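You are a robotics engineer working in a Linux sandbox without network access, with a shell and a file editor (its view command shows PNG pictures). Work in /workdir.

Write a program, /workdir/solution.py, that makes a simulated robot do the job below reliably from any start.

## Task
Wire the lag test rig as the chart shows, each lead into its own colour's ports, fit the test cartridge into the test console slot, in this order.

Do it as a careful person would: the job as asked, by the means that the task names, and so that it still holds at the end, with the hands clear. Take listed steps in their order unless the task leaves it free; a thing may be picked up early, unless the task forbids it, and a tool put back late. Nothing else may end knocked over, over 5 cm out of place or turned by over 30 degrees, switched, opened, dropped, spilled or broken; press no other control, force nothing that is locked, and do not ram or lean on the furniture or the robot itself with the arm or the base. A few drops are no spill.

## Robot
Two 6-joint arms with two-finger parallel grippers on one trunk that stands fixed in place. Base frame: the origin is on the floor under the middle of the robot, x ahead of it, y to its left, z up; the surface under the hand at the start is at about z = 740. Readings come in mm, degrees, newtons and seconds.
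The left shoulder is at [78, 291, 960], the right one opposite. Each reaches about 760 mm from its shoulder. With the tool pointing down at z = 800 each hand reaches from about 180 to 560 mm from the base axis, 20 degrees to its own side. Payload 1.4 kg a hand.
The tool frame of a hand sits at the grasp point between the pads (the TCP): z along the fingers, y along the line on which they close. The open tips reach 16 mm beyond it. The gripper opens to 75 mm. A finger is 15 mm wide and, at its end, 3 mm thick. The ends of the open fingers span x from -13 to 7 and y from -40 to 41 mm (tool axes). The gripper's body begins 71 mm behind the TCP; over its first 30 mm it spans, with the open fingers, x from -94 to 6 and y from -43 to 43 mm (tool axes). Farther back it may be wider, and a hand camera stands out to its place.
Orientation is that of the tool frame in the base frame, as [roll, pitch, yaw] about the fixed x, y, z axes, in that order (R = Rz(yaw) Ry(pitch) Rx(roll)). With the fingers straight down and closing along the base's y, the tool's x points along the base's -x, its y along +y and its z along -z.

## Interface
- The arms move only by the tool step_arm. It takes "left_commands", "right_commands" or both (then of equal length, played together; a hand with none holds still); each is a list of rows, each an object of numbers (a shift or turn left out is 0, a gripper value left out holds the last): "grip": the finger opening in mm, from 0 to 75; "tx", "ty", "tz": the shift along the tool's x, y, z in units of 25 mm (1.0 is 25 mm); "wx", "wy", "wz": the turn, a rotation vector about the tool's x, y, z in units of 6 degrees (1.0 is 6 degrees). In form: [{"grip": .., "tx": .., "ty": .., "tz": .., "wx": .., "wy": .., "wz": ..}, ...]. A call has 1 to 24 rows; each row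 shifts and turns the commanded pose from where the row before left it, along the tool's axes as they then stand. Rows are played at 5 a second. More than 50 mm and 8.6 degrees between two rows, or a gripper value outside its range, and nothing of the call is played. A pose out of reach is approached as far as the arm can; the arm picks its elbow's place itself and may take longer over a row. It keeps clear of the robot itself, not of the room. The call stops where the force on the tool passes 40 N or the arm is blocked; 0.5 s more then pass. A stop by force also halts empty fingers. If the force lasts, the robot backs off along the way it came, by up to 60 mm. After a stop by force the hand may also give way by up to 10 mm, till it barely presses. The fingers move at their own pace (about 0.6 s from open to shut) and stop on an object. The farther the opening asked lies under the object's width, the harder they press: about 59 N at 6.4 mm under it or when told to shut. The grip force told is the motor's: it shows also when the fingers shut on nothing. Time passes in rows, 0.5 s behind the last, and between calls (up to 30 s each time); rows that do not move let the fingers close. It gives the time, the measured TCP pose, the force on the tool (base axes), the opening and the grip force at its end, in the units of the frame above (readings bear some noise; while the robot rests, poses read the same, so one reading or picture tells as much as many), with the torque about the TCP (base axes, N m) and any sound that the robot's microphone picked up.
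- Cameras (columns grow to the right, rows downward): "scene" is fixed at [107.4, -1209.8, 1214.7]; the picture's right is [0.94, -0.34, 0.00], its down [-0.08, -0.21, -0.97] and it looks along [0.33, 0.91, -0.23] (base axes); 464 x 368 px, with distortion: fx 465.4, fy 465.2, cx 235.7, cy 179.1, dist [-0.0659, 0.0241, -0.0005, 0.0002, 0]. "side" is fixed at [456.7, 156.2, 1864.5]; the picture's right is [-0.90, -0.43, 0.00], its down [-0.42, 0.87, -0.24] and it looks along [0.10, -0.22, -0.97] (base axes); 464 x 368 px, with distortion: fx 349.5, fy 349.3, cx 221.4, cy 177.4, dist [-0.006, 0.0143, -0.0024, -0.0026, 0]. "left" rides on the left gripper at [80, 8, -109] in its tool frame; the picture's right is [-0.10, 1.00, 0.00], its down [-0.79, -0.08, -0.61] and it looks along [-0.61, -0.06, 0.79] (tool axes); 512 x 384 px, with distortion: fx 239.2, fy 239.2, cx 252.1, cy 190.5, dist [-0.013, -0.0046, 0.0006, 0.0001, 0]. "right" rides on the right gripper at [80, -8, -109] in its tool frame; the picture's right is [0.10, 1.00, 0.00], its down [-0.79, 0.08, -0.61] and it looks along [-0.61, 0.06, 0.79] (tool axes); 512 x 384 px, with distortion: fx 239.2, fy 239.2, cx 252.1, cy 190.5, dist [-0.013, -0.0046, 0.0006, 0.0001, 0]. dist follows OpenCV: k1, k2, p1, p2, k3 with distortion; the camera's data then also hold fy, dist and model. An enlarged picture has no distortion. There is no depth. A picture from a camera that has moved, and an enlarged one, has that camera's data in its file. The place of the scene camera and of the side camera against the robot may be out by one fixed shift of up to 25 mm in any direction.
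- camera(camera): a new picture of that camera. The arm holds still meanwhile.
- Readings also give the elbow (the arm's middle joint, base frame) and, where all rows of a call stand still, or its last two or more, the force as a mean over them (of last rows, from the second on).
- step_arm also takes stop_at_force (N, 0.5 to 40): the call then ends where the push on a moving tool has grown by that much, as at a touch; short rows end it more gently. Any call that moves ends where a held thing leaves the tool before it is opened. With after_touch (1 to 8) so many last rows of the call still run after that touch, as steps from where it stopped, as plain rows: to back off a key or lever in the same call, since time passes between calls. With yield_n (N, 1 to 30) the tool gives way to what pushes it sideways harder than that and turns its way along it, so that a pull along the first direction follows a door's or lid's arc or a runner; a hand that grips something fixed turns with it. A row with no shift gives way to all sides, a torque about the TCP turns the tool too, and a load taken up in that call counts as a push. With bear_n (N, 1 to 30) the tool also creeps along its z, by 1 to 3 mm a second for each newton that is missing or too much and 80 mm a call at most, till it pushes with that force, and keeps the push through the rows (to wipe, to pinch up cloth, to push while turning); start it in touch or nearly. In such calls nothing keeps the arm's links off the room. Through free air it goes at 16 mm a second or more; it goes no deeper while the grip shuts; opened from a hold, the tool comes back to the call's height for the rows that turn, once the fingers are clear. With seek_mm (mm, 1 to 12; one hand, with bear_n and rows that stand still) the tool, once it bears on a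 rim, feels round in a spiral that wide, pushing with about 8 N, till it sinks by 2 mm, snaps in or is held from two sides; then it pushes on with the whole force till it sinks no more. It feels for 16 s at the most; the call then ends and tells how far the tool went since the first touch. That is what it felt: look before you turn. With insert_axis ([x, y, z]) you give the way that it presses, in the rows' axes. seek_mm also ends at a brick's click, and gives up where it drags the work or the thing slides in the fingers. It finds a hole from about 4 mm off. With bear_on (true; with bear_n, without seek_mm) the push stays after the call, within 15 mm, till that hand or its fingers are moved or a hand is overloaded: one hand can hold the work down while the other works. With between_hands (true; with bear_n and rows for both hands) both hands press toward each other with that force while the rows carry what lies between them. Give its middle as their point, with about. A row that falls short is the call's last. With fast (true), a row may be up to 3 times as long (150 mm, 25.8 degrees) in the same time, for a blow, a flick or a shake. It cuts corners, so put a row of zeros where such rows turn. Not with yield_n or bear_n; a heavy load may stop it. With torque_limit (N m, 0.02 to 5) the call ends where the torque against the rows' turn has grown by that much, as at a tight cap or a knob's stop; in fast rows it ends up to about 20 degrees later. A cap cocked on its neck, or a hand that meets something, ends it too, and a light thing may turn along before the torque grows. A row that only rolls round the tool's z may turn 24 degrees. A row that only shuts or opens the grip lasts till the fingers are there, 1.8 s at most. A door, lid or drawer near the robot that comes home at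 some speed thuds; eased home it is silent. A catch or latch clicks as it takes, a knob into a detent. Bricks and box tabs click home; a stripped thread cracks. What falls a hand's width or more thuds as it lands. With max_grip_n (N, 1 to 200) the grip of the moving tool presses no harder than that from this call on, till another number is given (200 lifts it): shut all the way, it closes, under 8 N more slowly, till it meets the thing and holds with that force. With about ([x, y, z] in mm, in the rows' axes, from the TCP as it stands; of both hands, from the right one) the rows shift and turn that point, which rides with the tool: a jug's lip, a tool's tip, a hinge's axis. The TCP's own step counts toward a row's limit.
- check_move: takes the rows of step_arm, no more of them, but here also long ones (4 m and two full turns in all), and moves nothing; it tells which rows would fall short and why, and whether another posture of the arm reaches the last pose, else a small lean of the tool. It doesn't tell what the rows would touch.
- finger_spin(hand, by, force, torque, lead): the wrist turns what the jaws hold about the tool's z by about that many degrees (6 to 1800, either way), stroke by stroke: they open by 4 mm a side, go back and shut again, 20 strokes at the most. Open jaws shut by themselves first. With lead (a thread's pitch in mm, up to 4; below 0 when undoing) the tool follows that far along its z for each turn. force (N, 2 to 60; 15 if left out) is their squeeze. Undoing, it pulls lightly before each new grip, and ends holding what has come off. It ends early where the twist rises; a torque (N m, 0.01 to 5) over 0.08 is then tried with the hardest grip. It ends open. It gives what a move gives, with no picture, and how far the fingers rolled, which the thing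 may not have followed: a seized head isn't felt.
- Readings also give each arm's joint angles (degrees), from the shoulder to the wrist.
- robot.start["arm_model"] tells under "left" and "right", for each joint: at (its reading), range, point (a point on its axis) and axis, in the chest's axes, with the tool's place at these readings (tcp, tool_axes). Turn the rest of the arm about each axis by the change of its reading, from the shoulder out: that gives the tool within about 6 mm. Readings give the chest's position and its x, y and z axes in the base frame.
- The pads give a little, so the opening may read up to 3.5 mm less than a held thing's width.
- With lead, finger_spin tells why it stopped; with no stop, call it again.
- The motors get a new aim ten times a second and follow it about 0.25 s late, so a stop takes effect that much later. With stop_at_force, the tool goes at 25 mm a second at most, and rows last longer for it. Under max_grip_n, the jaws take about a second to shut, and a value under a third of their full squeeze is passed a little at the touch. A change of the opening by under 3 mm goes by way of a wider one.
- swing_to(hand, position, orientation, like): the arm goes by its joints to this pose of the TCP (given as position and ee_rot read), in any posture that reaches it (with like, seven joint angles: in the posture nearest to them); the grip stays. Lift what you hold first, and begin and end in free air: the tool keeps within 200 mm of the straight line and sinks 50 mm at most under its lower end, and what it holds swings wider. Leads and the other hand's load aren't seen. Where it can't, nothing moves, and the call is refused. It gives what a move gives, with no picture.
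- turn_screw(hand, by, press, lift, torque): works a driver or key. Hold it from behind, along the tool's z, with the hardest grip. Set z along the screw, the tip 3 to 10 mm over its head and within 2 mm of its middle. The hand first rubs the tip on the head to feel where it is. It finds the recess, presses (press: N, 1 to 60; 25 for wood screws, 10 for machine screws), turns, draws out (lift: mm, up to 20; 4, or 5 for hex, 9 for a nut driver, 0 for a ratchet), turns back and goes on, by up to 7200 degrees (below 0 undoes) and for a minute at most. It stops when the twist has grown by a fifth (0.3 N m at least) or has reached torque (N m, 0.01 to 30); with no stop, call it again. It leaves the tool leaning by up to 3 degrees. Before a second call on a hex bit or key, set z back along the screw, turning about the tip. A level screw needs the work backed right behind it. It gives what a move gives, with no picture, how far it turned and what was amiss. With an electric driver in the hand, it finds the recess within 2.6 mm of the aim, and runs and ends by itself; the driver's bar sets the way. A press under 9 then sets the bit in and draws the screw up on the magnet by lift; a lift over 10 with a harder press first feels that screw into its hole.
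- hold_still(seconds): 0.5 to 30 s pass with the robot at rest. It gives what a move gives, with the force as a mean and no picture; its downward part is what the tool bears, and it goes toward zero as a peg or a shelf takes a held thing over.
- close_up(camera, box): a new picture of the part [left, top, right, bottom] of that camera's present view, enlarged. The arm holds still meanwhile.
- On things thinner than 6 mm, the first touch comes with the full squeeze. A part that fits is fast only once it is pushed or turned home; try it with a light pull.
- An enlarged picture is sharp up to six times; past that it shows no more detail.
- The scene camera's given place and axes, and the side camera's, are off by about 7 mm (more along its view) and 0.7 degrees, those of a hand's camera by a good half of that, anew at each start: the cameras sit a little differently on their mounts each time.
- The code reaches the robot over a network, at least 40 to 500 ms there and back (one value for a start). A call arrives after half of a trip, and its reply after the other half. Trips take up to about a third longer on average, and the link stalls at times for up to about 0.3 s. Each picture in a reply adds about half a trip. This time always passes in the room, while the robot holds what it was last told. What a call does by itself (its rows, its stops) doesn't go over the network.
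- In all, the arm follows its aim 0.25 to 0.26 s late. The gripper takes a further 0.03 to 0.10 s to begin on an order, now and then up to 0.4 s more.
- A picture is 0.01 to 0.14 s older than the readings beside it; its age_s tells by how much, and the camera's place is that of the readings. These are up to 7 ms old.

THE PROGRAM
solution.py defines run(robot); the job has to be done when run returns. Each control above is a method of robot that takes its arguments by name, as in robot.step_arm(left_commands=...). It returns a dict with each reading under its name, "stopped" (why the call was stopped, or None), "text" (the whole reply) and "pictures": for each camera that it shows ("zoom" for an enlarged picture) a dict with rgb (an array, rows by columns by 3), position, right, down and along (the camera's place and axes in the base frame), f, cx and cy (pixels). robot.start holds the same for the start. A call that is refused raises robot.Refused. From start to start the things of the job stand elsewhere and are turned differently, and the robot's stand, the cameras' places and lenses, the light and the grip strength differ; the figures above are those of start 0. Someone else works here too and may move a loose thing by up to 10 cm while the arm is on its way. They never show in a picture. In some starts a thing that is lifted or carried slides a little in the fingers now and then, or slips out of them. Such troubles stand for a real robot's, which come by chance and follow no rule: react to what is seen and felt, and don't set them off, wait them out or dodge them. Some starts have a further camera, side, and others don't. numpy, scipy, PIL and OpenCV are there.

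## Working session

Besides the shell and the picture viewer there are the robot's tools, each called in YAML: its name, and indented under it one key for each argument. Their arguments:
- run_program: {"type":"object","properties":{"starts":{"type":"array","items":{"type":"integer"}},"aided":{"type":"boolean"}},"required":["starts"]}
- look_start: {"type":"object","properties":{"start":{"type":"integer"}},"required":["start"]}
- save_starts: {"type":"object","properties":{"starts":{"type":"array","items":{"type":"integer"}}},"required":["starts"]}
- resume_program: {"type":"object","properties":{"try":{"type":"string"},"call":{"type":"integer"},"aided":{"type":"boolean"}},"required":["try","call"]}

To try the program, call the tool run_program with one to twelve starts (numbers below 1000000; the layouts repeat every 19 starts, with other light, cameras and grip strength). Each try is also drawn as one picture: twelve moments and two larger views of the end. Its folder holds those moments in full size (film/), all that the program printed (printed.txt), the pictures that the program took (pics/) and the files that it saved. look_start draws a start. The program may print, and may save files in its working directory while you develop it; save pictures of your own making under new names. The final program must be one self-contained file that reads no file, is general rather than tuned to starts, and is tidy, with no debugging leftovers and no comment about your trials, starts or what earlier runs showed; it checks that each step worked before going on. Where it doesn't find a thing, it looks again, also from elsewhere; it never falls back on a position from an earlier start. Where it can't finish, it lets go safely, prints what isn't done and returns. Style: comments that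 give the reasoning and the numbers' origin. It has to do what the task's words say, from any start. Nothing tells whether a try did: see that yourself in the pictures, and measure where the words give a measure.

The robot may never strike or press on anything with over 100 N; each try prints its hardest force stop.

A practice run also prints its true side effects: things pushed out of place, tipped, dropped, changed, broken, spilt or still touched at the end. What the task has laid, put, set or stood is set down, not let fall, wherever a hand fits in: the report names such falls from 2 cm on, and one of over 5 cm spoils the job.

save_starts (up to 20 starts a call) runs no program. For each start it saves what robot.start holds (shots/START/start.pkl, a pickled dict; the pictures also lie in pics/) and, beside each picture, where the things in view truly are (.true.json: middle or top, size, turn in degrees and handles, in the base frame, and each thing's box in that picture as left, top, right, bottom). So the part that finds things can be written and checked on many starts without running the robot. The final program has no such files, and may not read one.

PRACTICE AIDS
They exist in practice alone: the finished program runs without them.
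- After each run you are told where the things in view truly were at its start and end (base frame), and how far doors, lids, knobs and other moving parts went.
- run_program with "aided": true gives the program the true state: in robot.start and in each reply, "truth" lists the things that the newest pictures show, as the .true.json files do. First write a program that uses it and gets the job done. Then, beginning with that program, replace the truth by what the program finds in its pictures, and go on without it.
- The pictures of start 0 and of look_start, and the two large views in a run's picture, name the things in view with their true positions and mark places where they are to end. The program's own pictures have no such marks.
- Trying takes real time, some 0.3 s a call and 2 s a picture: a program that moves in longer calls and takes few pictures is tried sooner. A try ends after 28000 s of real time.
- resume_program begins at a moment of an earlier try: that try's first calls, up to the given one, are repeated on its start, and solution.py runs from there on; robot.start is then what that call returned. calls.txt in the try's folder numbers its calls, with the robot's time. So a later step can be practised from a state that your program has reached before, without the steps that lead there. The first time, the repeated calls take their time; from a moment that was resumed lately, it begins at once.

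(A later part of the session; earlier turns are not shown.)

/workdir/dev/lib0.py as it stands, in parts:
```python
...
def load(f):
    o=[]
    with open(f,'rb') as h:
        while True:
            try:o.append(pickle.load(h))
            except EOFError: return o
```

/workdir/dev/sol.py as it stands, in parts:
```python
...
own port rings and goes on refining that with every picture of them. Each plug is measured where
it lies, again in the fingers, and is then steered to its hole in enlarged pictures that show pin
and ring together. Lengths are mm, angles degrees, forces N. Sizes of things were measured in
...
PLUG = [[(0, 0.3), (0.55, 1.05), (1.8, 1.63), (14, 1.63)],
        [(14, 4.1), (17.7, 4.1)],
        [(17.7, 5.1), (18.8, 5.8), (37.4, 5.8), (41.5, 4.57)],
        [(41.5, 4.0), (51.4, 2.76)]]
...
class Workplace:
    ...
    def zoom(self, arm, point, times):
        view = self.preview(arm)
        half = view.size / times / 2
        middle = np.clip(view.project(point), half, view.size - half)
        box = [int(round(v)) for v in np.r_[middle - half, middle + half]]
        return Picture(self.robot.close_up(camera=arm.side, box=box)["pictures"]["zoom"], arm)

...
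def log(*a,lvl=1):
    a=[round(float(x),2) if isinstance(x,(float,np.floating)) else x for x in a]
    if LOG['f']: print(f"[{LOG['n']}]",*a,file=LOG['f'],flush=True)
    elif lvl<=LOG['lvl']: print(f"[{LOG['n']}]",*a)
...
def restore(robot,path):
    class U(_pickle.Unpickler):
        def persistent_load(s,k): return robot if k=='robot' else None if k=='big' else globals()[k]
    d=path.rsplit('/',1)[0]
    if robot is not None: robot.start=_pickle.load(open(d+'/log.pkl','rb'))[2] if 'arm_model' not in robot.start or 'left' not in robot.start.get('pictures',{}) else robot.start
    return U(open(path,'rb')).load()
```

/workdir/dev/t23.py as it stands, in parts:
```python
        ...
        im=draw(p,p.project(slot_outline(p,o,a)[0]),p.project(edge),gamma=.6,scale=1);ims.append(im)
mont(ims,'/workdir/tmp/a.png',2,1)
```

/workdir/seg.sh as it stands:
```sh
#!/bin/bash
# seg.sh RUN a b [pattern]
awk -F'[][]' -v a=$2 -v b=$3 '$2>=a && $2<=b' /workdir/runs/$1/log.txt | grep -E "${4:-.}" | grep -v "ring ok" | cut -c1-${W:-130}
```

run_program:
  starts: [2,20,24,31,32,36,26,25]

```text
start 2: the program ran to its end; ended at 1040 s after 625 calls; force stops 0; side effects: none; picture: runs/018_start2/film.png
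truly, at the start (base frame, mm): yellow lead middle [367.0, 194.0, 743.0]; yellow plug middle [479.0, 217.0, 746.0], turned -90.0 degrees; yellow plug middle [479.0, 171.0, 746.0], turned -90.0 degrees; white lead middle [403.0, 440.0, 738.0]; white plug middle [508.0, 393.0, 746.0], turned -126.0 degrees; white plug middle [480.0, 356.0, 746.0], turned -127.0 degrees; green lead middle [329.0, 43.0, 743.0]; green plug middle [443.0, 33.0, 746.0], turned -106.0 degrees; green plug middle [430.0, -11.0, 746.0], turned -106.0 degrees; blue lead middle [305.0, 133.0, 743.0]; blue plug middle [419.0, 130.0, 746.0], turned -103.0 degrees; blue plug middle [409.0, 85.0, 746.0], turned -103.0 degrees; red lead middle [357.0, -122.0, 744.0]; red plug middle [454.0, -65.0, 746.0], turned -71.0 degrees; red plug middle [469.0, -108.0, 746.0], turned -71.0 degrees; black lead middle [411.0, -368.0, 743.0]
truly, at the end (base frame, mm): yellow lead middle [441.0, 269.0, 755.0]; yellow plug middle [548.0, 338.0, 770.0], turned -90.0 degrees; yellow plug middle [548.0, 203.0, 770.0], turned -90.0 degrees; white lead middle [439.0, 234.0, 757.0]; white plug middle [547.0, 302.0, 769.0], turned -90.0 degrees; white plug middle [548.0, 169.0, 770.0], turned -90.0 degrees; green lead middle [441.0, 51.0, 755.0]; green plug middle [548.0, 119.0, 770.0], turned -90.0 degrees; green plug middle [548.0, -19.0, 770.0], turned -90.0 degrees; blue lead middle [441.0, 13.0, 757.0]; blue plug middle [548.0, 85.0, 770.0], turned -90.0 degrees; blue plug middle [548.0, -53.0, 770.0], turned -90.0 degrees; red lead middle [454.0, -19.0, 765.0]; red plug middle [548.0, 51.0, 770.0], turned 90.0 degrees; red plug middle [548.0, -87.0, 770.0], turned 90.0 degrees; black lead middle [439.0, -201.0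, 755.0]
next_plug: the fingers shut beside the red plug
All leads are wired and the cartridge is fitted.

start 20: the program ran to its end; ended at 1070 s after 639 calls; force stops 0; side effects: none; picture: runs/018_start20/film.png
truly, at the start (base frame, mm): yellow lead middle [363.0, 225.0, 743.0]; yellow plug middle [478.0, 224.0, 746.0], turned -102.0 degrees; yellow plug middle [468.0, 179.0, 746.0], turned -102.0 degrees; white lead middle [385.0, 330.0, 743.0]; white plug middle [482.0, 387.0, 746.0], turned -70.0 degrees; white plug middle [498.0, 344.0, 746.0], turned -70.0 degrees; green lead middle [308.0, 5.0, 745.0]; green plug middle [421.0, 25.0, 746.0], turned -84.0 degrees; green plug middle [418.0, -16.0, 746.0], turned -95.0 degrees; blue lead middle [390.0, 22.0, 744.0]; blue plug middle [488.0, 79.0, 746.0], turned -72.0 degrees; blue plug middle [505.0, 36.0, 746.0], turned -73.0 degrees; red lead middle [272.0, -57.0, 743.0]; red plug middle [384.0, -74.0, 746.0], turned -107.0 degrees; red plug middle [371.0, -115.0, 746.0], turned -110.0 degrees; black lead middle [252.0, -216.0, 743.0]
truly, at the end (base frame, mm): yellow lead middle [437.0, 265.0, 755.0]; yellow plug middle [541.0, 337.0, 769.0], turned -88.0 degrees; yellow plug middle [548.0, 203.0, 770.0], turned -90.0 degrees; white lead middle [442.0, 250.0, 754.0]; white plug middle [547.0, 302.0, 770.0], turned -90.0 degrees; white plug middle [548.0, 169.0, 770.0], turned -91.0 degrees; green lead middle [441.0, 47.0, 757.0]; green plug middle [548.0, 119.0, 770.0], turned -90.0 degrees; green plug middle [548.0, -19.0, 770.0], turned -90.0 degrees; blue lead middle [441.0, 12.0, 755.0]; blue plug middle [548.0, 85.0, 770.0], turned -89.0 degrees; blue plug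 middle [548.0, -53.0, 770.0], turned -90.0 degrees; red lead middle [441.0, -15.0, 757.0]; red plug middle [548.0, 51.0, 770.0], turned -90.0 degrees; red plug middle [548.0, -87.0, 770.0], turned -90.0 degrees; black lead middle [438.0, -204.0, 756.0]
next_plug: another lead has come up with the plug
next_plug: the fingers shut beside the red plug
next_plug: the fingers shut beside the red plug
Not done: the yellow plug in port 1 from the left; the cartridge in its slot

start 24: the program ran to its end; ended at 1017 s after 660 calls; force stops 1, the hardest at 40 N; side effects: none; picture: runs/018_start24/film.png
truly, at the start (base frame, mm): yellow lead middle [334.0, 267.0, 743.0]; yellow plug middle [448.0, 274.0, 746.0], turned -98.0 degrees; yellow plug middle [441.0, 228.0, 746.0], turned -98.0 degrees; white lead middle [371.0, 330.0, 745.0]; white plug middle [440.0, 425.0, 746.0], turned -65.0 degrees; white plug middle [459.0, 383.0, 746.0], turned -65.0 degrees; green lead middle [331.0, 36.0, 744.0]; green plug middle [430.0, 83.0, 746.0], turned -79.0 degrees; green plug middle [448.0, 45.0, 746.0], turned -77.0 degrees; blue lead middle [324.0, 176.0, 743.0]; blue plug middle [439.0, 172.0, 746.0], turned -104.0 degrees; blue plug middle [428.0, 127.0, 746.0], turned -104.0 degrees; red lead middle [350.0, 22.0, 745.0]; red plug middle [460.0, -10.0, 746.0], turned -115.0 degrees; red plug middle [442.0, -46.0, 746.0], turned -118.0 degrees; black lead middle [350.0, -284.0, 743.0]
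truly, at the end (base frame, mm): yellow lead middle [399.0, 296.0, 755.0]; yellow plug middle [498.0, 388.0, 770.0], turned -90.0 degrees; yellow plug middle [498.0, 253.0, 770.0], turned -90.0 degrees; white lead middle [391.0, 282.0, 753.0]; white plug middle [498.0, 352.0, 770.0], turned -90.0 degrees; white plug middle [498.0, 219.0, 769.0], turned -90.0 degrees; green lead middle [392.0, 89.0, 755.0]; green plug middle [497.0, 168.0, 770.0], turned -89.0 degrees; green plug middle [498.0, 31.0, 770.0], turned -90.0 degrees; blue lead middle [391.0, 75.0, 757.0]; blue plug middle [498.0, 135.0, 770.0], turned -89.0 degrees; blue plug middle [498.0, -3.0, 770.0], turned -91.0 degrees; red lead middle [391.0, 22.0, 756.0]; red plug middle [498.0, 101.0, 770.0], turned -89.0 degrees; red plug middle [497.0, -37.0, 770.0], turned -90.0 degrees; black lead middle [391.0, -169.0, 755.0]
make_way: left arm: stopped in row 8 (left hand): the force on the tool passed its limit at 40 N (the readings are from after the stop); the commanded pose is now the measured one
All leads are wired and the cartridge is fitted.

start 31: the program ran to its end; ended at 1286 s after 745 calls; force stops 0; side effects: none; picture: runs/018_start31/film.png
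truly, at the start (base frame, mm): yellow lead middle [268.0, 214.0, 743.0]; yellow plug middle [377.0, 250.0, 746.0], turned -83.0 degrees; yellow plug middle [382.0, 205.0, 746.0], turned -83.0 degrees; white lead middle [259.0, 296.0, 743.0]; white plug middle [362.0, 347.0, 746.0], turned -75.0 degrees; white plug middle [373.0, 302.0, 746.0], turned -75.0 degrees; green lead middle [268.0, 95.0, 743.0]; green plug middle [381.0, 79.0, 746.0], turned -110.0 degrees; green plug middle [365.0, 35.0, 746.0], turned -110.0 degrees; blue lead middle [348.0, 143.0, 743.0]; blue plug middle [462.0, 140.0, 746.0], turned -103.0 degrees; blue plug middle [452.0, 95.0, 746.0], turned -103.0 degrees; red lead middle [284.0, -9.0, 743.0]; red plug middle [397.0, -28.0, 746.0], turned -111.0 degrees; red plug middle [380.0, -71.0, 746.0], turned -111.0 degrees; black lead middle [357.0, -341.0, 743.0]
truly, at the end (base frame, mm): yellow lead middle [392.0, 308.0, 755.0]; yellow plug middle [498.0, 388.0, 770.0], turned -90.0 degrees; yellow plug middle [498.0, 253.0, 770.0], turned -90.0 degrees; white lead middle [391.0, 291.0, 756.0]; white plug middle [498.0, 352.0, 770.0], turned -90.0 degrees; white plug middle [497.0, 219.0, 770.0], turned -90.0 degrees; green lead middle [391.0, 90.0, 757.0]; green plug middle [498.0, 169.0, 770.0], turned -90.0 degrees; green plug middle [498.0, 31.0, 770.0], turned -90.0 degrees; blue lead middle [391.0, 73.0, 756.0]; blue plug middle [497.0, 135.0, 770.0], turned -89.0 degrees; blue plug middle [498.0, -3.0, 770.0], turned -91.0 degrees; red lead middle [390.0, 32.0, 759.0]; red plug middle [497.0, 101.0, 770.0], turned -89.0 degrees; red plug middle [498.0, -37.0, 770.0], turned -90.0 degrees; black lead middle [389.0, -154.0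, 756.0]
next_plug: another lead has come up with the plug
next_plug: the fingers shut beside the white plug
next_plug: the fingers shut beside the white plug
next_plug: the fingers shut beside the white plug
next_plug: the fingers shut beside the white plug
next_plug: the fingers shut beside the white plug
next_plug: the fingers shut beside the white plug
next_plug: the fingers shut beside the white plug
All leads are wired and the cartridge is fitted.

start 32: the program ran to its end; ended at 1019 s after 609 calls; force stops 0; side effects: none; picture: runs/018_start32/film.png
truly, at the start (base frame, mm): yellow lead middle [378.0, 179.0, 745.0]; yellow plug middle [466.0, 258.0, 746.0], turned -60.0 degrees; yellow plug middle [490.0, 202.0, 746.0], turned -63.0 degrees; white lead middle [327.0, 363.0, 743.0]; white plug middle [441.0, 353.0, 746.0], turned -107.0 degrees; white plug middle [428.0, 309.0, 746.0], turned -107.0 degrees; green lead middle [348.0, 22.0, 743.0]; green plug middle [455.0, 63.0, 746.0], turned -80.0 degrees; green plug middle [462.0, 18.0, 746.0], turned -80.0 degrees; blue lead middle [403.0, 188.0, 745.0]; blue plug middle [514.0, 165.0, 747.0], turned 88.0 degrees; blue plug middle [466.0, 106.0, 746.0], turned 27.0 degrees; red lead middle [364.0, -105.0, 748.0]; red plug middle [454.0, -35.0, 746.0], turned -67.0 degrees; red plug middle [472.0, -77.0, 746.0], turned -67.0 degrees; black lead middle [372.0, -327.0, 743.0]
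truly, at the end (base frame, mm): yellow lead middle [442.0, 308.0, 755.0]; yellow plug middle [548.0, 388.0, 770.0], turned -90.0 degrees; yellow plug middle [547.0, 253.0, 770.0], turned -89.0 degrees; white lead middle [441.0, 290.0, 756.0]; white plug middle [548.0, 352.0, 770.0], turned -90.0 degrees; white plug middle [548.0, 219.0, 770.0], turned -90.0 degrees; green lead middle [441.0, 91.0, 758.0]; green plug middle [548.0, 169.0, 770.0], turned -89.0 degrees; green plug middle [548.0, 31.0, 770.0], turned -91.0 degrees; blue lead middle [449.0, 85.0, 763.0]; blue plug middle [548.0, 135.0, 770.0], turned -92.0 degrees; blue plug middle [548.0, -3.0, 770.0], turned 89.0 degrees; red lead middle [441.0, 28.0, 763.0]; red plug middle [548.0, 101.0, 770.0], turned -90.0 degrees; red plug middle [548.0, -37.0, 770.0], turned -90.0 degrees; black lead middle [441.0, -170.0, 755.0]
All leads are wired and the cartridge is fitted.

start 36: the program ran to its end; ended at 1304 s after 673 calls; force stops 0; side effects: none; picture: runs/018_start36/film.png
truly, at the start (base frame, mm): yellow lead middle [272.0, 215.0, 743.0]; yellow plug middle [387.0, 215.0, 746.0], turned -102.0 degrees; yellow plug middle [377.0, 170.0, 746.0], turned -102.0 degrees; white lead middle [306.0, 324.0, 743.0]; white plug middle [418.0, 301.0, 746.0], turned -113.0 degrees; white plug middle [400.0, 259.0, 746.0], turned -113.0 degrees; green lead middle [332.0, -66.0, 743.0]; green plug middle [416.0, 12.0, 746.0], turned -58.0 degrees; green plug middle [440.0, -28.0, 746.0], turned -60.0 degrees; blue lead middle [273.0, 41.0, 743.0]; blue plug middle [364.0, 109.0, 746.0], turned -65.0 degrees; blue plug middle [384.0, 68.0, 746.0], turned -65.0 degrees; red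 lead middle [278.0, -122.0, 744.0]; red plug middle [369.0, -53.0, 746.0], turned -60.0 degrees; red plug middle [388.0, -93.0, 746.0], turned -65.0 degrees; black lead middle [329.0, -196.0, 747.0]
truly, at the end (base frame, mm): yellow lead middle [391.0, 265.0, 757.0]; yellow plug middle [498.0, 338.0, 770.0], turned -90.0 degrees; yellow plug middle [498.0, 203.0, 770.0], turned -90.0 degrees; white lead middle [392.0, 248.0, 755.0]; white plug middle [498.0, 302.0, 770.0], turned -90.0 degrees; white plug middle [498.0, 169.0, 770.0], turned -90.0 degrees; green lead middle [392.0, 37.0, 755.0]; green plug middle [498.0, 119.0, 770.0], turned -89.0 degrees; green plug middle [498.0, -19.0, 770.0], turned -90.0 degrees; blue lead middle [391.0, 24.0, 757.0]; blue plug middle [498.0, 85.0, 770.0], turned -90.0 degrees; blue plug middle [498.0, -53.0, 770.0], turned -91.0 degrees; red lead middle [393.0, -32.0, 755.0]; red plug middle [498.0, 51.0, 770.0], turned -89.0 degrees; red plug middle [498.0, -87.0, 770.0], turned -90.0 degrees; black lead middle [401.0, -226.0, 766.0]
next_plug: the right hand cannot reach [ 359. -243.  786.]
next_plug: the right hand cannot reach [ 363. -222.  788.]
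next_plug: another lead has come up with the plug
next_plug: another lead has come up with the plug
next_plug: another lead has come up with the plug
next_plug: the purple plug no longer shows where it lay
All leads are wired and the cartridge is fitted.

start 26: the program ran to its end; ended at 1473 s after 882 calls; force stops 0; side effects: none; picture: runs/018_start26/film.png
truly, at the start (base frame, mm): yellow lead middle [333.0, 233.0, 744.0]; yellow plug middle [442.0, 244.0, 746.0], turned -89.0 degrees; yellow plug middle [447.0, 226.0, 746.0], turned -85.0 degrees; white lead middle [331.0, 292.0, 744.0]; white plug middle [431.0, 357.0, 746.0], turned -67.0 degrees; white plug middle [437.0, 313.0, 746.0], turned -65.0 degrees; green lead middle [296.0, 11.0, 743.0]; green plug middle [399.0, 61.0, 746.0], turned -76.0 degrees; green plug middle [411.0, 17.0, 746.0], turned -76.0 degrees; blue lead middle [383.0, 126.0, 743.0]; blue plug middle [492.0, 161.0, 746.0], turned -84.0 degrees; blue plug middle [497.0, 115.0, 746.0], turned -84.0 degrees; red lead middle [385.0, -84.0, 743.0]; red plug middle [480.0, -19.0, 746.0], turned -67.0 degrees; red plug middle [498.0, -61.0, 746.0], turned -67.0 degrees; black lead middle [335.0, -323.0, 743.0]
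truly, at the end (base frame, mm): yellow lead middle [441.0, 319.0, 755.0]; yellow plug middle [548.0, 388.0, 770.0], turned -90.0 degrees; yellow plug middle [548.0, 253.0, 770.0], turned -90.0 degrees; white lead middle [454.0, 287.0, 760.0]; white plug middle [548.0, 352.0, 770.0], turned 89.0 degrees; white plug middle [548.0, 219.0, 770.0], turned 89.0 degrees; green lead middle [442.0, 97.0, 756.0]; green plug middle [548.0, 169.0, 770.0], turned -89.0 degrees; green plug middle [548.0, 31.0, 770.0], turned -90.0 degrees; blue lead middle [442.0, 78.0, 755.0]; blue plug middle [548.0, 135.0, 770.0], turned -90.0 degrees; blue plug middle [548.0, -3.0, 770.0], turned -91.0 degrees; red lead middle [441.0, 31.0, 756.0]; red plug middle [548.0, 101.0, 770.0], turned -89.0 degrees; red plug middle [548.0, -37.0, 770.0], turned -90.0 degrees; black lead middle [439.0, -155.0, 757.0]
next_plug: another lead has come up with the plug
next_plug: another lead has come up with the plug
next_plug: another lead has come up with the plug
next_plug: another lead has come up with the plug
next_plug: another lead has come up with the plug
next_plug: another lead has come up with the plug
next_plug: another lead has come up with the plug
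next_plug: another lead has come up with the plug
next_plug: another lead has come up with the plug
next_plug: another lead has come up with the plug
next_plug: another lead has come up with the plug
All leads are wired and the cartridge is fitted.

start 25: the program ran to its end; ended at 2030 s after 1336 calls; force stops 1, the hardest at 40 N; side effects: none; picture: runs/018_start25/film.png
truly, at the start (base frame, mm): yellow lead middle [351.0, 206.0, 744.0]; yellow plug middle [463.0, 223.0, 746.0], turned -92.0 degrees; yellow plug middle [463.0, 179.0, 746.0], turned -93.0 degrees; white lead middle [359.0, 258.0, 744.0]; white plug middle [468.0, 305.0, 746.0], turned -73.0 degrees; white plug middle [466.0, 266.0, 746.0], turned -70.0 degrees; green lead middle [321.0, 39.0, 743.0]; green plug middle [434.0, 25.0, 746.0], turned -109.0 degrees; green plug middle [420.0, -19.0, 746.0], turned -109.0 degrees; blue lead middle [406.0, 110.0, 743.0]; blue plug middle [518.0, 134.0, 746.0], turned -90.0 degrees; blue plug middle [518.0, 88.0, 746.0], turned -90.0 degrees; red lead middle [276.0, -112.0, 743.0]; red plug middle [387.0, -82.0, 746.0], turned -86.0 degrees; red plug middle [390.0, -127.0, 746.0], turned -86.0 degrees; black lead middle [293.0, -331.0, 743.0]
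truly, at the end (base frame, mm): yellow lead middle [460.0, 234.0, 761.0]; yellow plug middle [548.0, 338.0, 770.0], turned -89.0 degrees; yellow plug middle [548.0, 203.0, 770.0], turned -90.0 degrees; white lead middle [440.0, 181.0, 755.0]; white plug middle [438.0, 74.0, 746.0], turned -114.0 degrees; white plug middle [546.0, 169.0, 770.0], turned -89.0 degrees; green lead middle [443.0, 42.0, 756.0]; green plug middle [548.0, 119.0, 770.0], turned -90.0 degrees; green plug middle [548.0, -19.0, 770.0], turned -90.0 degrees; blue lead middle [443.0, 25.0, 756.0]; blue plug middle [548.0, 85.0, 770.0], turned -90.0 degrees; blue plug middle [547.0, -53.0, 770.0], turned -90.0 degrees; red lead middle [441.0, -15.0, 756.0]; red plug middle [547.0, 51.0, 770.0], turned -90.0 degrees; red plug middle [548.0, -87.0, 770.0], turned -90.0 degrees; black lead middle [440.0, -211.0, 756.0]
next_plug: another lead has come up with the plug
next_plug: the right hand cannot reach [496.  90. 841.]
next_plug: the right hand cannot reach [496.  90. 841.]
next_plug: the right hand cannot reach [496.  90. 841.]
next_plug: the right hand cannot reach [496.  90. 841.]
next_plug: the right hand cannot reach [496.  90. 841.]
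next_plug: the right hand cannot reach [496.  90. 841.]
next_plug: the right hand cannot reach [496.  90. 841.]
next_plug: no loose white plug is to be seen
next_plug: the fingers shut beside the red plug
next_plug: the fingers shut beside the red plug
next_plug: the right hand cannot reach [ 379. -104.  797.]
next_plug: the fingers shut beside the red plug
next_plug: the fingers shut beside the red plug
next_plug: the fingers shut beside the blue plug
next_plug: the fingers shut beside the blue plug
next_plug: the fingers shut beside the blue plug
next_plug: the fingers shut beside the blue plug
next_plug: the fingers shut beside the blue plug
next_plug: left arm: stopped in row 10 (left hand): the force on the tool passed its limit at 40 N (the readings are from after the stop); the commanded pose is now the measured one
next_plug: the white plug no longer shows where it lay
next_plug: the white plug no longer shows where it lay
next_plug: the white plug no longer shows where it lay
next_plug: the white plug no longer shows where it lay
next_plug: the white plug no longer shows where it lay
next_plug: the white plug no longer shows where it lay
next_plug: the fingers shut beside the red plug
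next_plug: the fingers shut beside the red plug
next_plug: the fingers shut beside the blue plug
next_plug: the fingers shut beside the blue plug
next_plug: the fingers shut beside the blue plug
next_plug: the white plug no longer shows where it lay
next_plug: the white plug no longer shows where it lay
next_plug: the white plug no longer shows where it lay
next_plug: the white plug no longer shows where it lay
next_plug: no loose white plug is to be seen
Not done: the white plug in port 2 from the left; the cartridge in its slot
```

```bash
cd /workdir && cat > dev/final.py <<'E'
"""final.py RUN... : per run one row: the last four check views and the last picture"""
import sys,cv2,numpy as np,pickle,glob
rows=[]
for d in sum((sorted(glob.glob(f'/workdir/runs/{a}')) for a in sys.argv[1:]),[]):
    f=open(d+'/log.pkl','rb');ar=[];last=None
    while True:
        try:name,k,rep,_=pickle.load(f)
        except EOFError:break
        if name=='close_up':
            last=np.asarray(rep['pictures']['zoom']['rgb'])
            if abs(k['box'][2]-k['box'][0]-512/1.8)<2: ar=ar[-11:]+[last]
    ims=[cv2.resize((255*(p[...,::-1]/255)**.7).astype(np.uint8),(288,216),interpolation=cv2.INTER_AREA) for p in ar[::3]+[last]]
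    cv2.putText(ims[0],d.split('_')[-1],(3,14),0,.5,(0,255,255));rows.append(np.hstack(ims))
cv2.imwrite('/workdir/tmp/a.png',np.vstack(rows))
E
python3 dev/final.py 018_start2 018_start20 018_start25 018_start26 018_start36; ./seg.sh 018_start20 0 700 "PORT 0|CHECK 0 |FAILED" | head; grep -n -A25 "PORT 0" runs/018_start20/log.txt | grep -E "PLUG|hold" | head -3;  n=$(grep "PORT 0" runs/018_start20/log.txt | tail -1 | tr -d '[' | cut -d']' -f1); ./seg.sh 018_start20 $n $((n+40)) "feel|push|MISS"
```

```text
[75] FAILED next_plug another lead has come up with the plug
[197] PORT 0
[480] FAILED next_plug the fingers shut beside the red plug
[503] FAILED next_plug the fingers shut beside the red plug
[586] CHECK 0 6.48
[612] CHECK 0 7.49
[638] CHECK 0 6.88
359-[197] PLUG yellow left [ -86.78 -112.51    5.6 ] [-12.12  -0.36] cost 0.0 True 31 19.6 None
367-[205] hold [ 0.79  0.03  0.86 -0.1  -0.01] 0.85 0.79
369-[208] hold [-0.62  0.1   0.63  0.77 13.  ] 0.95 0.84
[212] feel [1.07 1.39 1.41]
[213] push 8 [2.72 0.72 1.21] 
[214] push 11 [3.38 0.67 1.26] 
[215] push 13 [4.21 0.54 1.54] 
[216] push 15 [6.41 0.81 1.91] 
[217] push 17 [6.59 0.64 1.77] 
[218] push 19 [6.52 0.65 1.88] 
```

View /workdir/tmp/a.png

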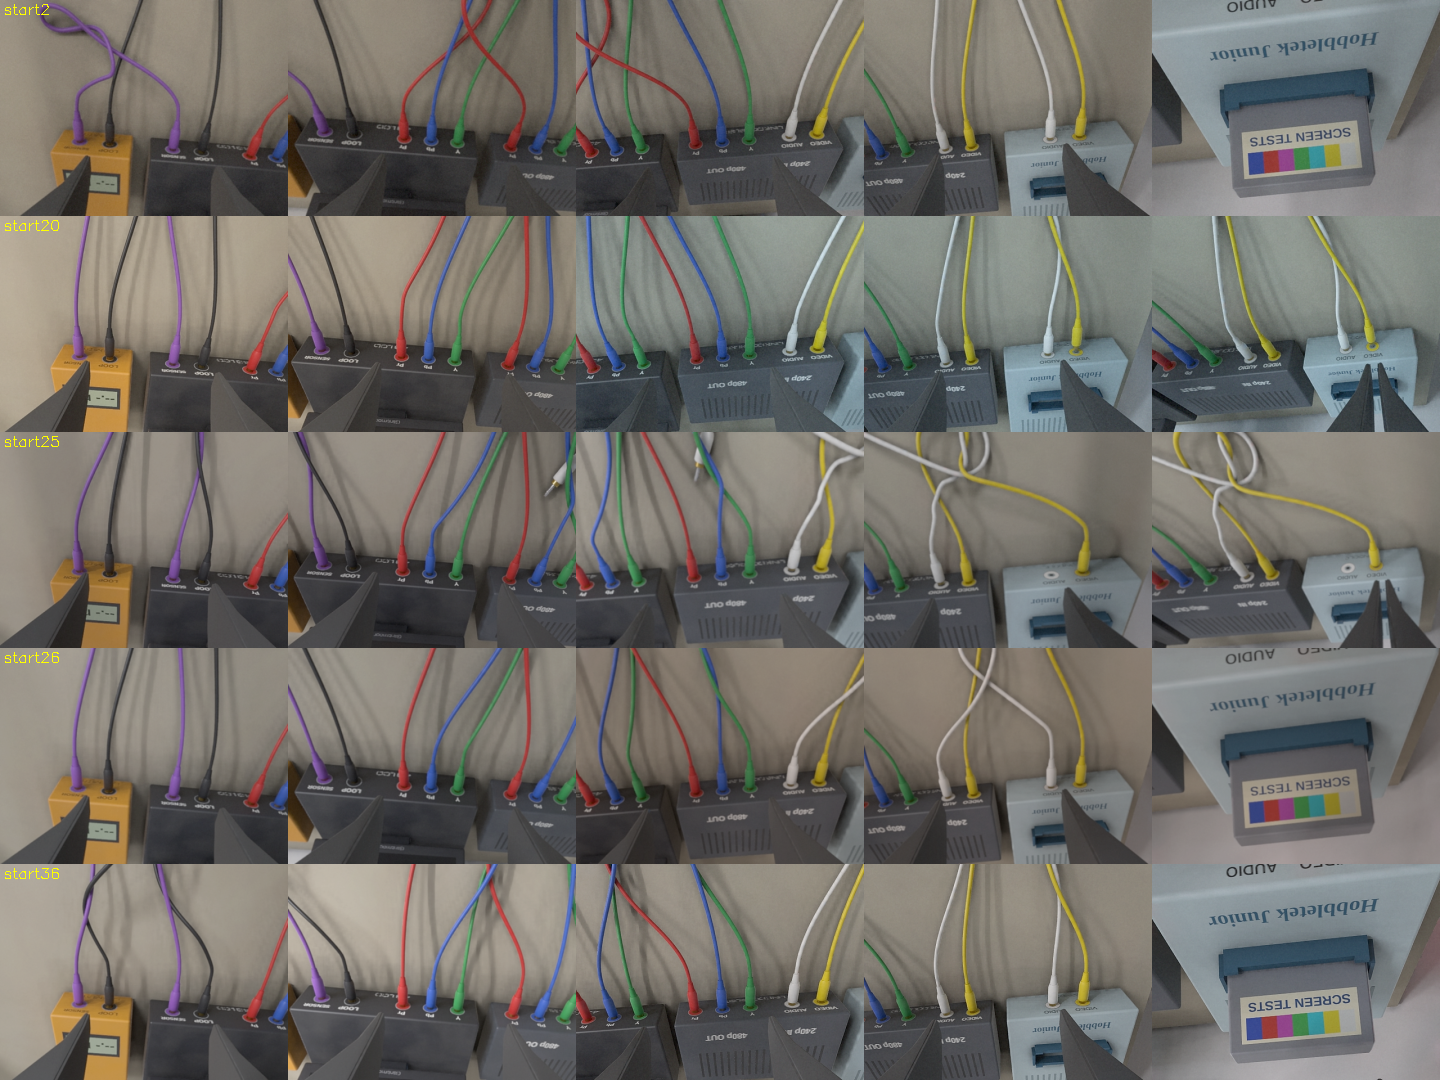

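```bash
cd /workdir && cat > fails.sh <<'E'
#!/bin/bash
# fails.sh RUN pattern : the steps before each matching failure
grep -E "PLUG|hover|short|down|closed|lift|\] hold|snag|FAILED|lay anew|MAKE WAY|STOP" runs/$1/log.txt | awk -v p="$2" '/PLUG/{b=""} {b=b" "$0} /FAILED/{if($0~p)print b; b=""}' | sed -E 's/ +/ /g; s/\[ /[/g; s/FAILED.*//; s/([0-9]\.[0-9])[0-9]+/\1/g; s/ \[[0-9]+\] (short|down|closed|lift|snag)/ \1/g' | cut -c1-${W:-330}
E
chmod +x fails.sh; for s in 31 2 20; do ./fails.sh 018_start$s "shut beside"; done
```

```text
 [267] PLUG white left [-141.3 -86.9 7.4] [14.4 -2.3] cost 1.6 False 90 13.0 None [269] STOP ['t: 451.7', "left hand out of reach, approached as far as the arm can: row 3 (row 3: the arm would meet the robot's body; short by 5.0 mm and 0.0 degrees)", "left joints allow a turn about the tool's z of: [0.0, -100.0]"] [270] hover [-
 [289] PLUG white left [-141.2 -86.6 7.9 ] [13.8 -2.8] cost 1.6 False 90 13.0 None [291] STOP ['t: 493.5', "left hand out of reach, approached as far as the arm can: row 3 (row 3: the arm would meet the robot's body; short by 7.0 mm and 0.0 degrees)", "left joints allow a turn about the tool's z of: [0.0, -100.0]"] [292] hover [
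 [311] PLUG white left [-140.9 -86.7 7.6] [14.4 -2.0] cost 1.6 False 90 13.0 None [313] STOP ['t: 536.2', "left hand out of reach, approached as far as the arm can: row 3 (row 3: the arm would meet the robot's body; short by 7.0 mm and 0.0 degrees)", "left joints allow a turn about the tool's z of: [0.0, -100.0]"] [314] hover [-
 [333] PLUG white left [-140.8 -86.5 7.7] [13.8 -3.2] cost 1.6 False 90 13.0 None [335] STOP ['t: 577.9', "left hand out of reach, approached as far as the arm can: row 3 (row 3: the arm would meet the robot's body; short by 5.0 mm and 0.0 degrees)", "left joints allow a turn about the tool's z of: [0.0, -100.0]"] [336] hover [-
 [355] PLUG white left [-141.2 -87.0 7.4] [14.8 -2.0] cost 1.6 False 90 13.0 None [357] STOP ['t: 619.5', "left hand out of reach, approached as far as the arm can: row 3 (row 3: the arm would meet the robot's body; short by 7.0 mm and 0.0 degrees)", "left joints allow a turn about the tool's z of: [0.0, -100.0]"] [358] hover [-
 [377] PLUG white left [-141.0 -86.6 7.8] [13.8 -3.2] cost 1.6 False 90 13.0 None [379] STOP ['t: 661.6', "left hand out of reach, approached as far as the arm can: row 3 (row 3: the arm would meet the robot's body; short by 5.0 mm and 0.0 degrees)", "left joints allow a turn about the tool's z of: [0.0, -100.0]"] [380] hover [-
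 [400] PLUG white left [-141.2 -86.7 7.7] [13.6 -3.6] cost 1.6 False 90 13.0 None [402] STOP ['t: 708.7', "left hand out of reach, approached as far as the arm can: row 3 (row 3: the arm would meet the robot's body; short by 5.0 mm and 0.0 degrees)", "left joints allow a turn about the tool's z of: [0.0, -100.0]"] [403] hover [-
 [405] PLUG red right [-75.2 -367.0 7.5] [70.6 -13.5] cost 2.3 False 70 13.0 24.0 [408] hover [-0.7 1.8 0.9] 1.1 0.8 82 short [-1.1 0.1 4.9] down [-0.9 1.3 -2.3] down [2.1 -0.8 2.4] closed 0.0 [417] 
 [468] PLUG red right [-183.6 -458.1 8.8] [-76.8 -0.5 ] cost 1.8 False 90 13.0 6.0 [471] hover [-0.4 -0.1 -0.2] -0.9 1.0 21 down [0.3 -0.7 0.0] down [0.2 0.8 2.8] closed 0.0 [480] 
 [489] PLUG red left [-183.7 -454.4 11.7] [-87.0 -5.2] cost 1.9 False 80 13.0 8.0 [493] hover [0.1 2.0 -0.6] -2.4 0.9 80 down [-1.0 -1.0 -2.8] down [-0.5 0.4 2.0] closed 0.0 [503] 
```

```bash
cd /workdir && for s in 26 20 31 36 25; do echo $s; W=260 ./fails.sh 018_start$s "another lead"; done; cat dev/t20.py
```

```text
26
 [193] PLUG green left [-165.1 -327.7 8.5] [14.8 -1.3 ] cost 0.1 True 31 19.6 0.0 [196] hover [-1.7 0.4 2.0] -0.2 0.8 171 down [-0.2 -0.4 2.0] down [0.7 -1.8 1.6] closed 9.9 lift [0. 0. 0.] 65.9 [207] hold [-0.8 0.1 0.6 -0.2 -0.7] 0.6 0.9 snag 0.2 [207] 
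 [217] PLUG green left [-163.7 -327.2 8.5] [12.7 -0.2] cost 0.1 True 31 19.6 0.0 [220] hover [-1.4 0.3 2.1 ] 0.2 0.8 169 down [-1.3 -1. 1.1] down [0.3 -1.4 1.6] closed 9.9 lift [0. 0. 0.] 64.4 [231] hold [0.1 0.0 0.3 0.1 -0.3] 0.6 1.0 snag 0.2 [231] 
 [241] PLUG green left [-163.4 -325.2 8.4] [12.1 -4.5 ] cost 0.1 True 29 19.6 0.0 [244] hover [-0.4 0.5 2.0] 0.1 0.8 171 down [-1.4 0.4 0.4] down [-0.7 0.0 1.8] closed 9.9 lift [0. 0. 0.] 66.1 [257] hold [-1.5 0.0 0.7 0.7 3.3] 0.6 1.0 snag 0.2 [257] 
 [267] PLUG green left [-161.6 -324.6 9.3] [11.3 -1.1 ] cost 0.1 True 29 19.6 0.0 [270] hover [-0.8 0.2 1.1] 0.1 0.8 179 down [-2.5 2.9 -0.6] down [0.2 0.0 1.7] closed 9.9 lift [0. 0. 0.] 66.6 [282] hold [-1.5 0.1 0.3 0.3 -1.0] 0.6 1.0 snag 0.2 [282] 
 [292] PLUG green left [-161.2 -322.0 9.1 ] [11.1 -2.0] cost 0.0 True 29 19.6 0.0 [295] hover [-0.4 0.2 0.9] -0.2 0.8 174 down [-0.5 0.9 0.8] down [-0.9 -0.7 2.0] closed 9.9 lift [0. 0. 0.] 68.4 [305] hold [-1.2 0.0 0.1 0.3 -0.2] 0.6 1.0 snag 0.2 [305] 
 [315] PLUG green left [-158.5 -322.2 9.1] [9.8 -0.9] cost 0.0 True 31 19.6 0.0 [318] hover [-0.7 0.2 1.0] -0.0 0.8 171 down [0.0 -0.7 1.8] down [-0.0 -0.6 1.8] closed 9.9 lift [0. 0. 0.] 66.8 [328] hold [3.4 -0.1 -1.2 -0.1 0.5] 0.6 0.8 snag 0.2 [328] 
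 [338] PLUG green left [-156.4 -321.2 8.6] [8.5 -1.9] cost 0.0 True 31 19.6 0.0 [341] hover [-1.0 -0. 0.9] -0.4 0.8 170 short [-0.3 -0.4 3.1] down [-0.3 -0.1 0.3] down [0.9 -0.2 2.5] closed 9.9 lift [0. 0. 0.] 67.3 [353] hold [-0.3 0.0 -0.4 0.2 -0.1 ] 0.6 1.0 
 [459] PLUG purple right [-53.0 -610.6 5.6] [-6.4 -1.5] cost 0.0 True 31 19.6 None [462] hover [-2.9 0.0 1.5 ] -0.2 0.9 179 down [0.5 0.7 1.8] closed 9.9 lift [0. 0. 0.] 30.2 [468] hold [-0.2 -0.0 -0.6 -0.3 -1.1] 0.8 0.8 snag 0.2 [468] 
 [478] PLUG purple right [-69.5 -614.9 6.2] [-19.7 -0.1] cost 0.0 True 31 19.6 None [481] hover [-2.7 -0.1 1.3] -0.1 0.9 178 down [2.7 1.1 1.9] closed 9.9 lift [0. 0. 0.] 29.7 [486] hold [-1.4 -0.0 -0.6 0.1 -0.9 ] 0.8 0.8 snag 0.2 [486] 
 [496] PLUG purple right [-74.3 -616.0 6.0] [-25.8 -1.3] cost 0.0 True 31 19.6 None [499] hover [-2.8 -0.4 1.7] 0.0 0.9 182 down [2.2 2.4 2.3] closed 9.9 lift [0. 0. 0.] 29.9 [504] hold [-0.4 0.0 -0.7 0.2 0.0] 0.8 0.7 snag 0.1 [504] 
 [514] PLUG purple right [-76.0 -618.4 6.2] [-30.1 -1.3] cost 0.0 True 31 19.6 None [517] hover [-3.0 -1.1 1.4] -0.0 0.9 183 down [1.6 1.2 1.9] closed 9.9 lift [0. 0. 0.] 29.7 [522] hold [-0.1 0.0 -0.4 0.3 -0.1 ] 0.8 0.7 snag 0.1 [522] 
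20
 [68] PLUG purple right [-51.7 -592.6 5.0] [-4.0 -0.8] cost 0.0 True 31 19.6 None [71] hover [-1.3 0.0 1.6] -0.2 0.9 165 down [0.0 -0.8 1.3] closed 9.9 lift [0. 0. 0.] 30.2 [75] hold [-0.9 -0.0 1.4 -0.2 0.3] 0.9 0.9 snag 0.1 [75] 
31
 [67] PLUG purple right [-62.3 -564.6 5.8] [-5.2 -0.8] cost 0.0 True 31 19.6 None [70] hover [-1.9 0.6 0.9] 0.0 0.9 161 down [0.9 -0.2 1.8] closed 10.0 lift [0. 0. 0.] 30.1 [75] hold [-0.6 -0.0 0.5 0.4 0.9] 0.9 0.9 snag 0.1 [75] 
36
 [388] PLUG purple right [-99.5 -508.4 6.2] [52.9 -1.4] cost 0.1 True 40 19.6 None [391] hover [-0.3 1.1 0.5] 0.0 0.7 148 down [1.8 -1. 1.2] closed 10.1 lift [0. 0. 0.] 45.0 [396] hold [10.1 0.1 -1.8 -1.3 -0.9] 0.6 0.8 snag 0.4 [396] 
 [406] PLUG purple right [-95.5 -504.5 6.5] [48.5 -1.7] cost 0.0 True 31 19.6 None [409] hover [-0.2 0.8 0.4] 0.0 0.8 163 down [0.0 -0.0 0.9] closed 9.9 lift [0. 0. 0.] 44.9 [415] hold [-2.3 -0.2 0.9 0.0 -1.1] 0.6 0.8 snag 0.4 [415] 
 [425] PLUG purple right [-94.4 -500.7 6.6 ] [47.5 -1.4] cost 0.0 True 31 19.6 None [428] hover [-0.7 0.9 0.3] -0.1 0.8 164 down [0.9 -0.9 0.8] closed 10.1 lift [0. 0. 0.] 44.9 [434] hold [-1.8 -0.0 0.4 0.0 -0.7] 0.5 0.4 snag 0.3 [434] 
25
 [118] PLUG purple right [-70.7 -590.9 6.9 ] [-27.7 -0.7 ] cost 0.0 True 31 19.6 None [121] hover [-1.0 -0.1 0.9] 0.0 0.9 166 down [2.3 1.2 2.0] closed 9.9 lift [0. 0. 0.] 29.1 [126] hold [-1.6 -0.0 0.7 0.2 1.3] 0.8 0.7 snag 0.1 [126] 
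from state import *
ims=[]
for d,n in zip(sys.argv[1::2],sys.argv[2::2]):
  for w,col,pics in scenes(d,[int(n)]):
    j,rig=w.place,w.rig;s=Scene(j,centre(pics[0],rig),pics);L=[]
    for pl in s.loose_plugs(col)[:len(w.open_ports(col))]:
        e=LeadEnd(j,s,col,pl);g=e.best_grasp(w.open_ports(col)[0]);L.append(e.line);print(d,n,rig.local(pl[:3]),pl[3:],g and (round(g.cost,2),g.back,g.direct,g.opening))
    ims+=[draw(pics[0],scale=1),draw(pics[2],scale=1),plan(s,*L)]
mont(ims,'/workdir/tmp/a.png',3,1)
```

```bash
cd /workdir/dev && cat > pk.py <<'E'
"""pk.py cols scale RUN:n,n RUN:n ..."""
import sys,cv2,numpy as np,pickle
cols,sc=int(sys.argv[1]),float(sys.argv[2]);ims=[]
for a in sys.argv[3:]:
    d,ns=a.split(':');want=set()
    for x in ns.split(','):
        x=list(map(int,x.split('-')));want|=set(range(x[0],x[-1]+1))
    f=open(f'/workdir/runs/{d.replace("_","_start")}/log.pkl','rb')
    for n in range(max(want)+1):
        try:e=pickle.load(f)
        except EOFError:break
        if n in want:
            for p in e[2].get('pictures',{}).values():
                im=cv2.resize((255*(np.asarray(p['rgb'])[...,::-1]/255)**.75).astype(np.uint8),(int(512*sc),int(384*sc)),interpolation=cv2.INTER_AREA)
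                cv2.putText(im,f'{d[4:]}:{n}',(3,14),0,.5,(0,255,255));ims.append(im)
ims+=[ims[0]*0]*(-len(ims)%cols)
cv2.imwrite('/workdir/tmp/a.png',np.vstack([np.hstack(ims[i:i+cols]) for i in range(0,len(ims),cols)]))
E
python3 pk.py 4 0.65 018_26:207,257,468,522 018_20:75 018_31:75 018_36:396,434
```

```text
(no output)
```

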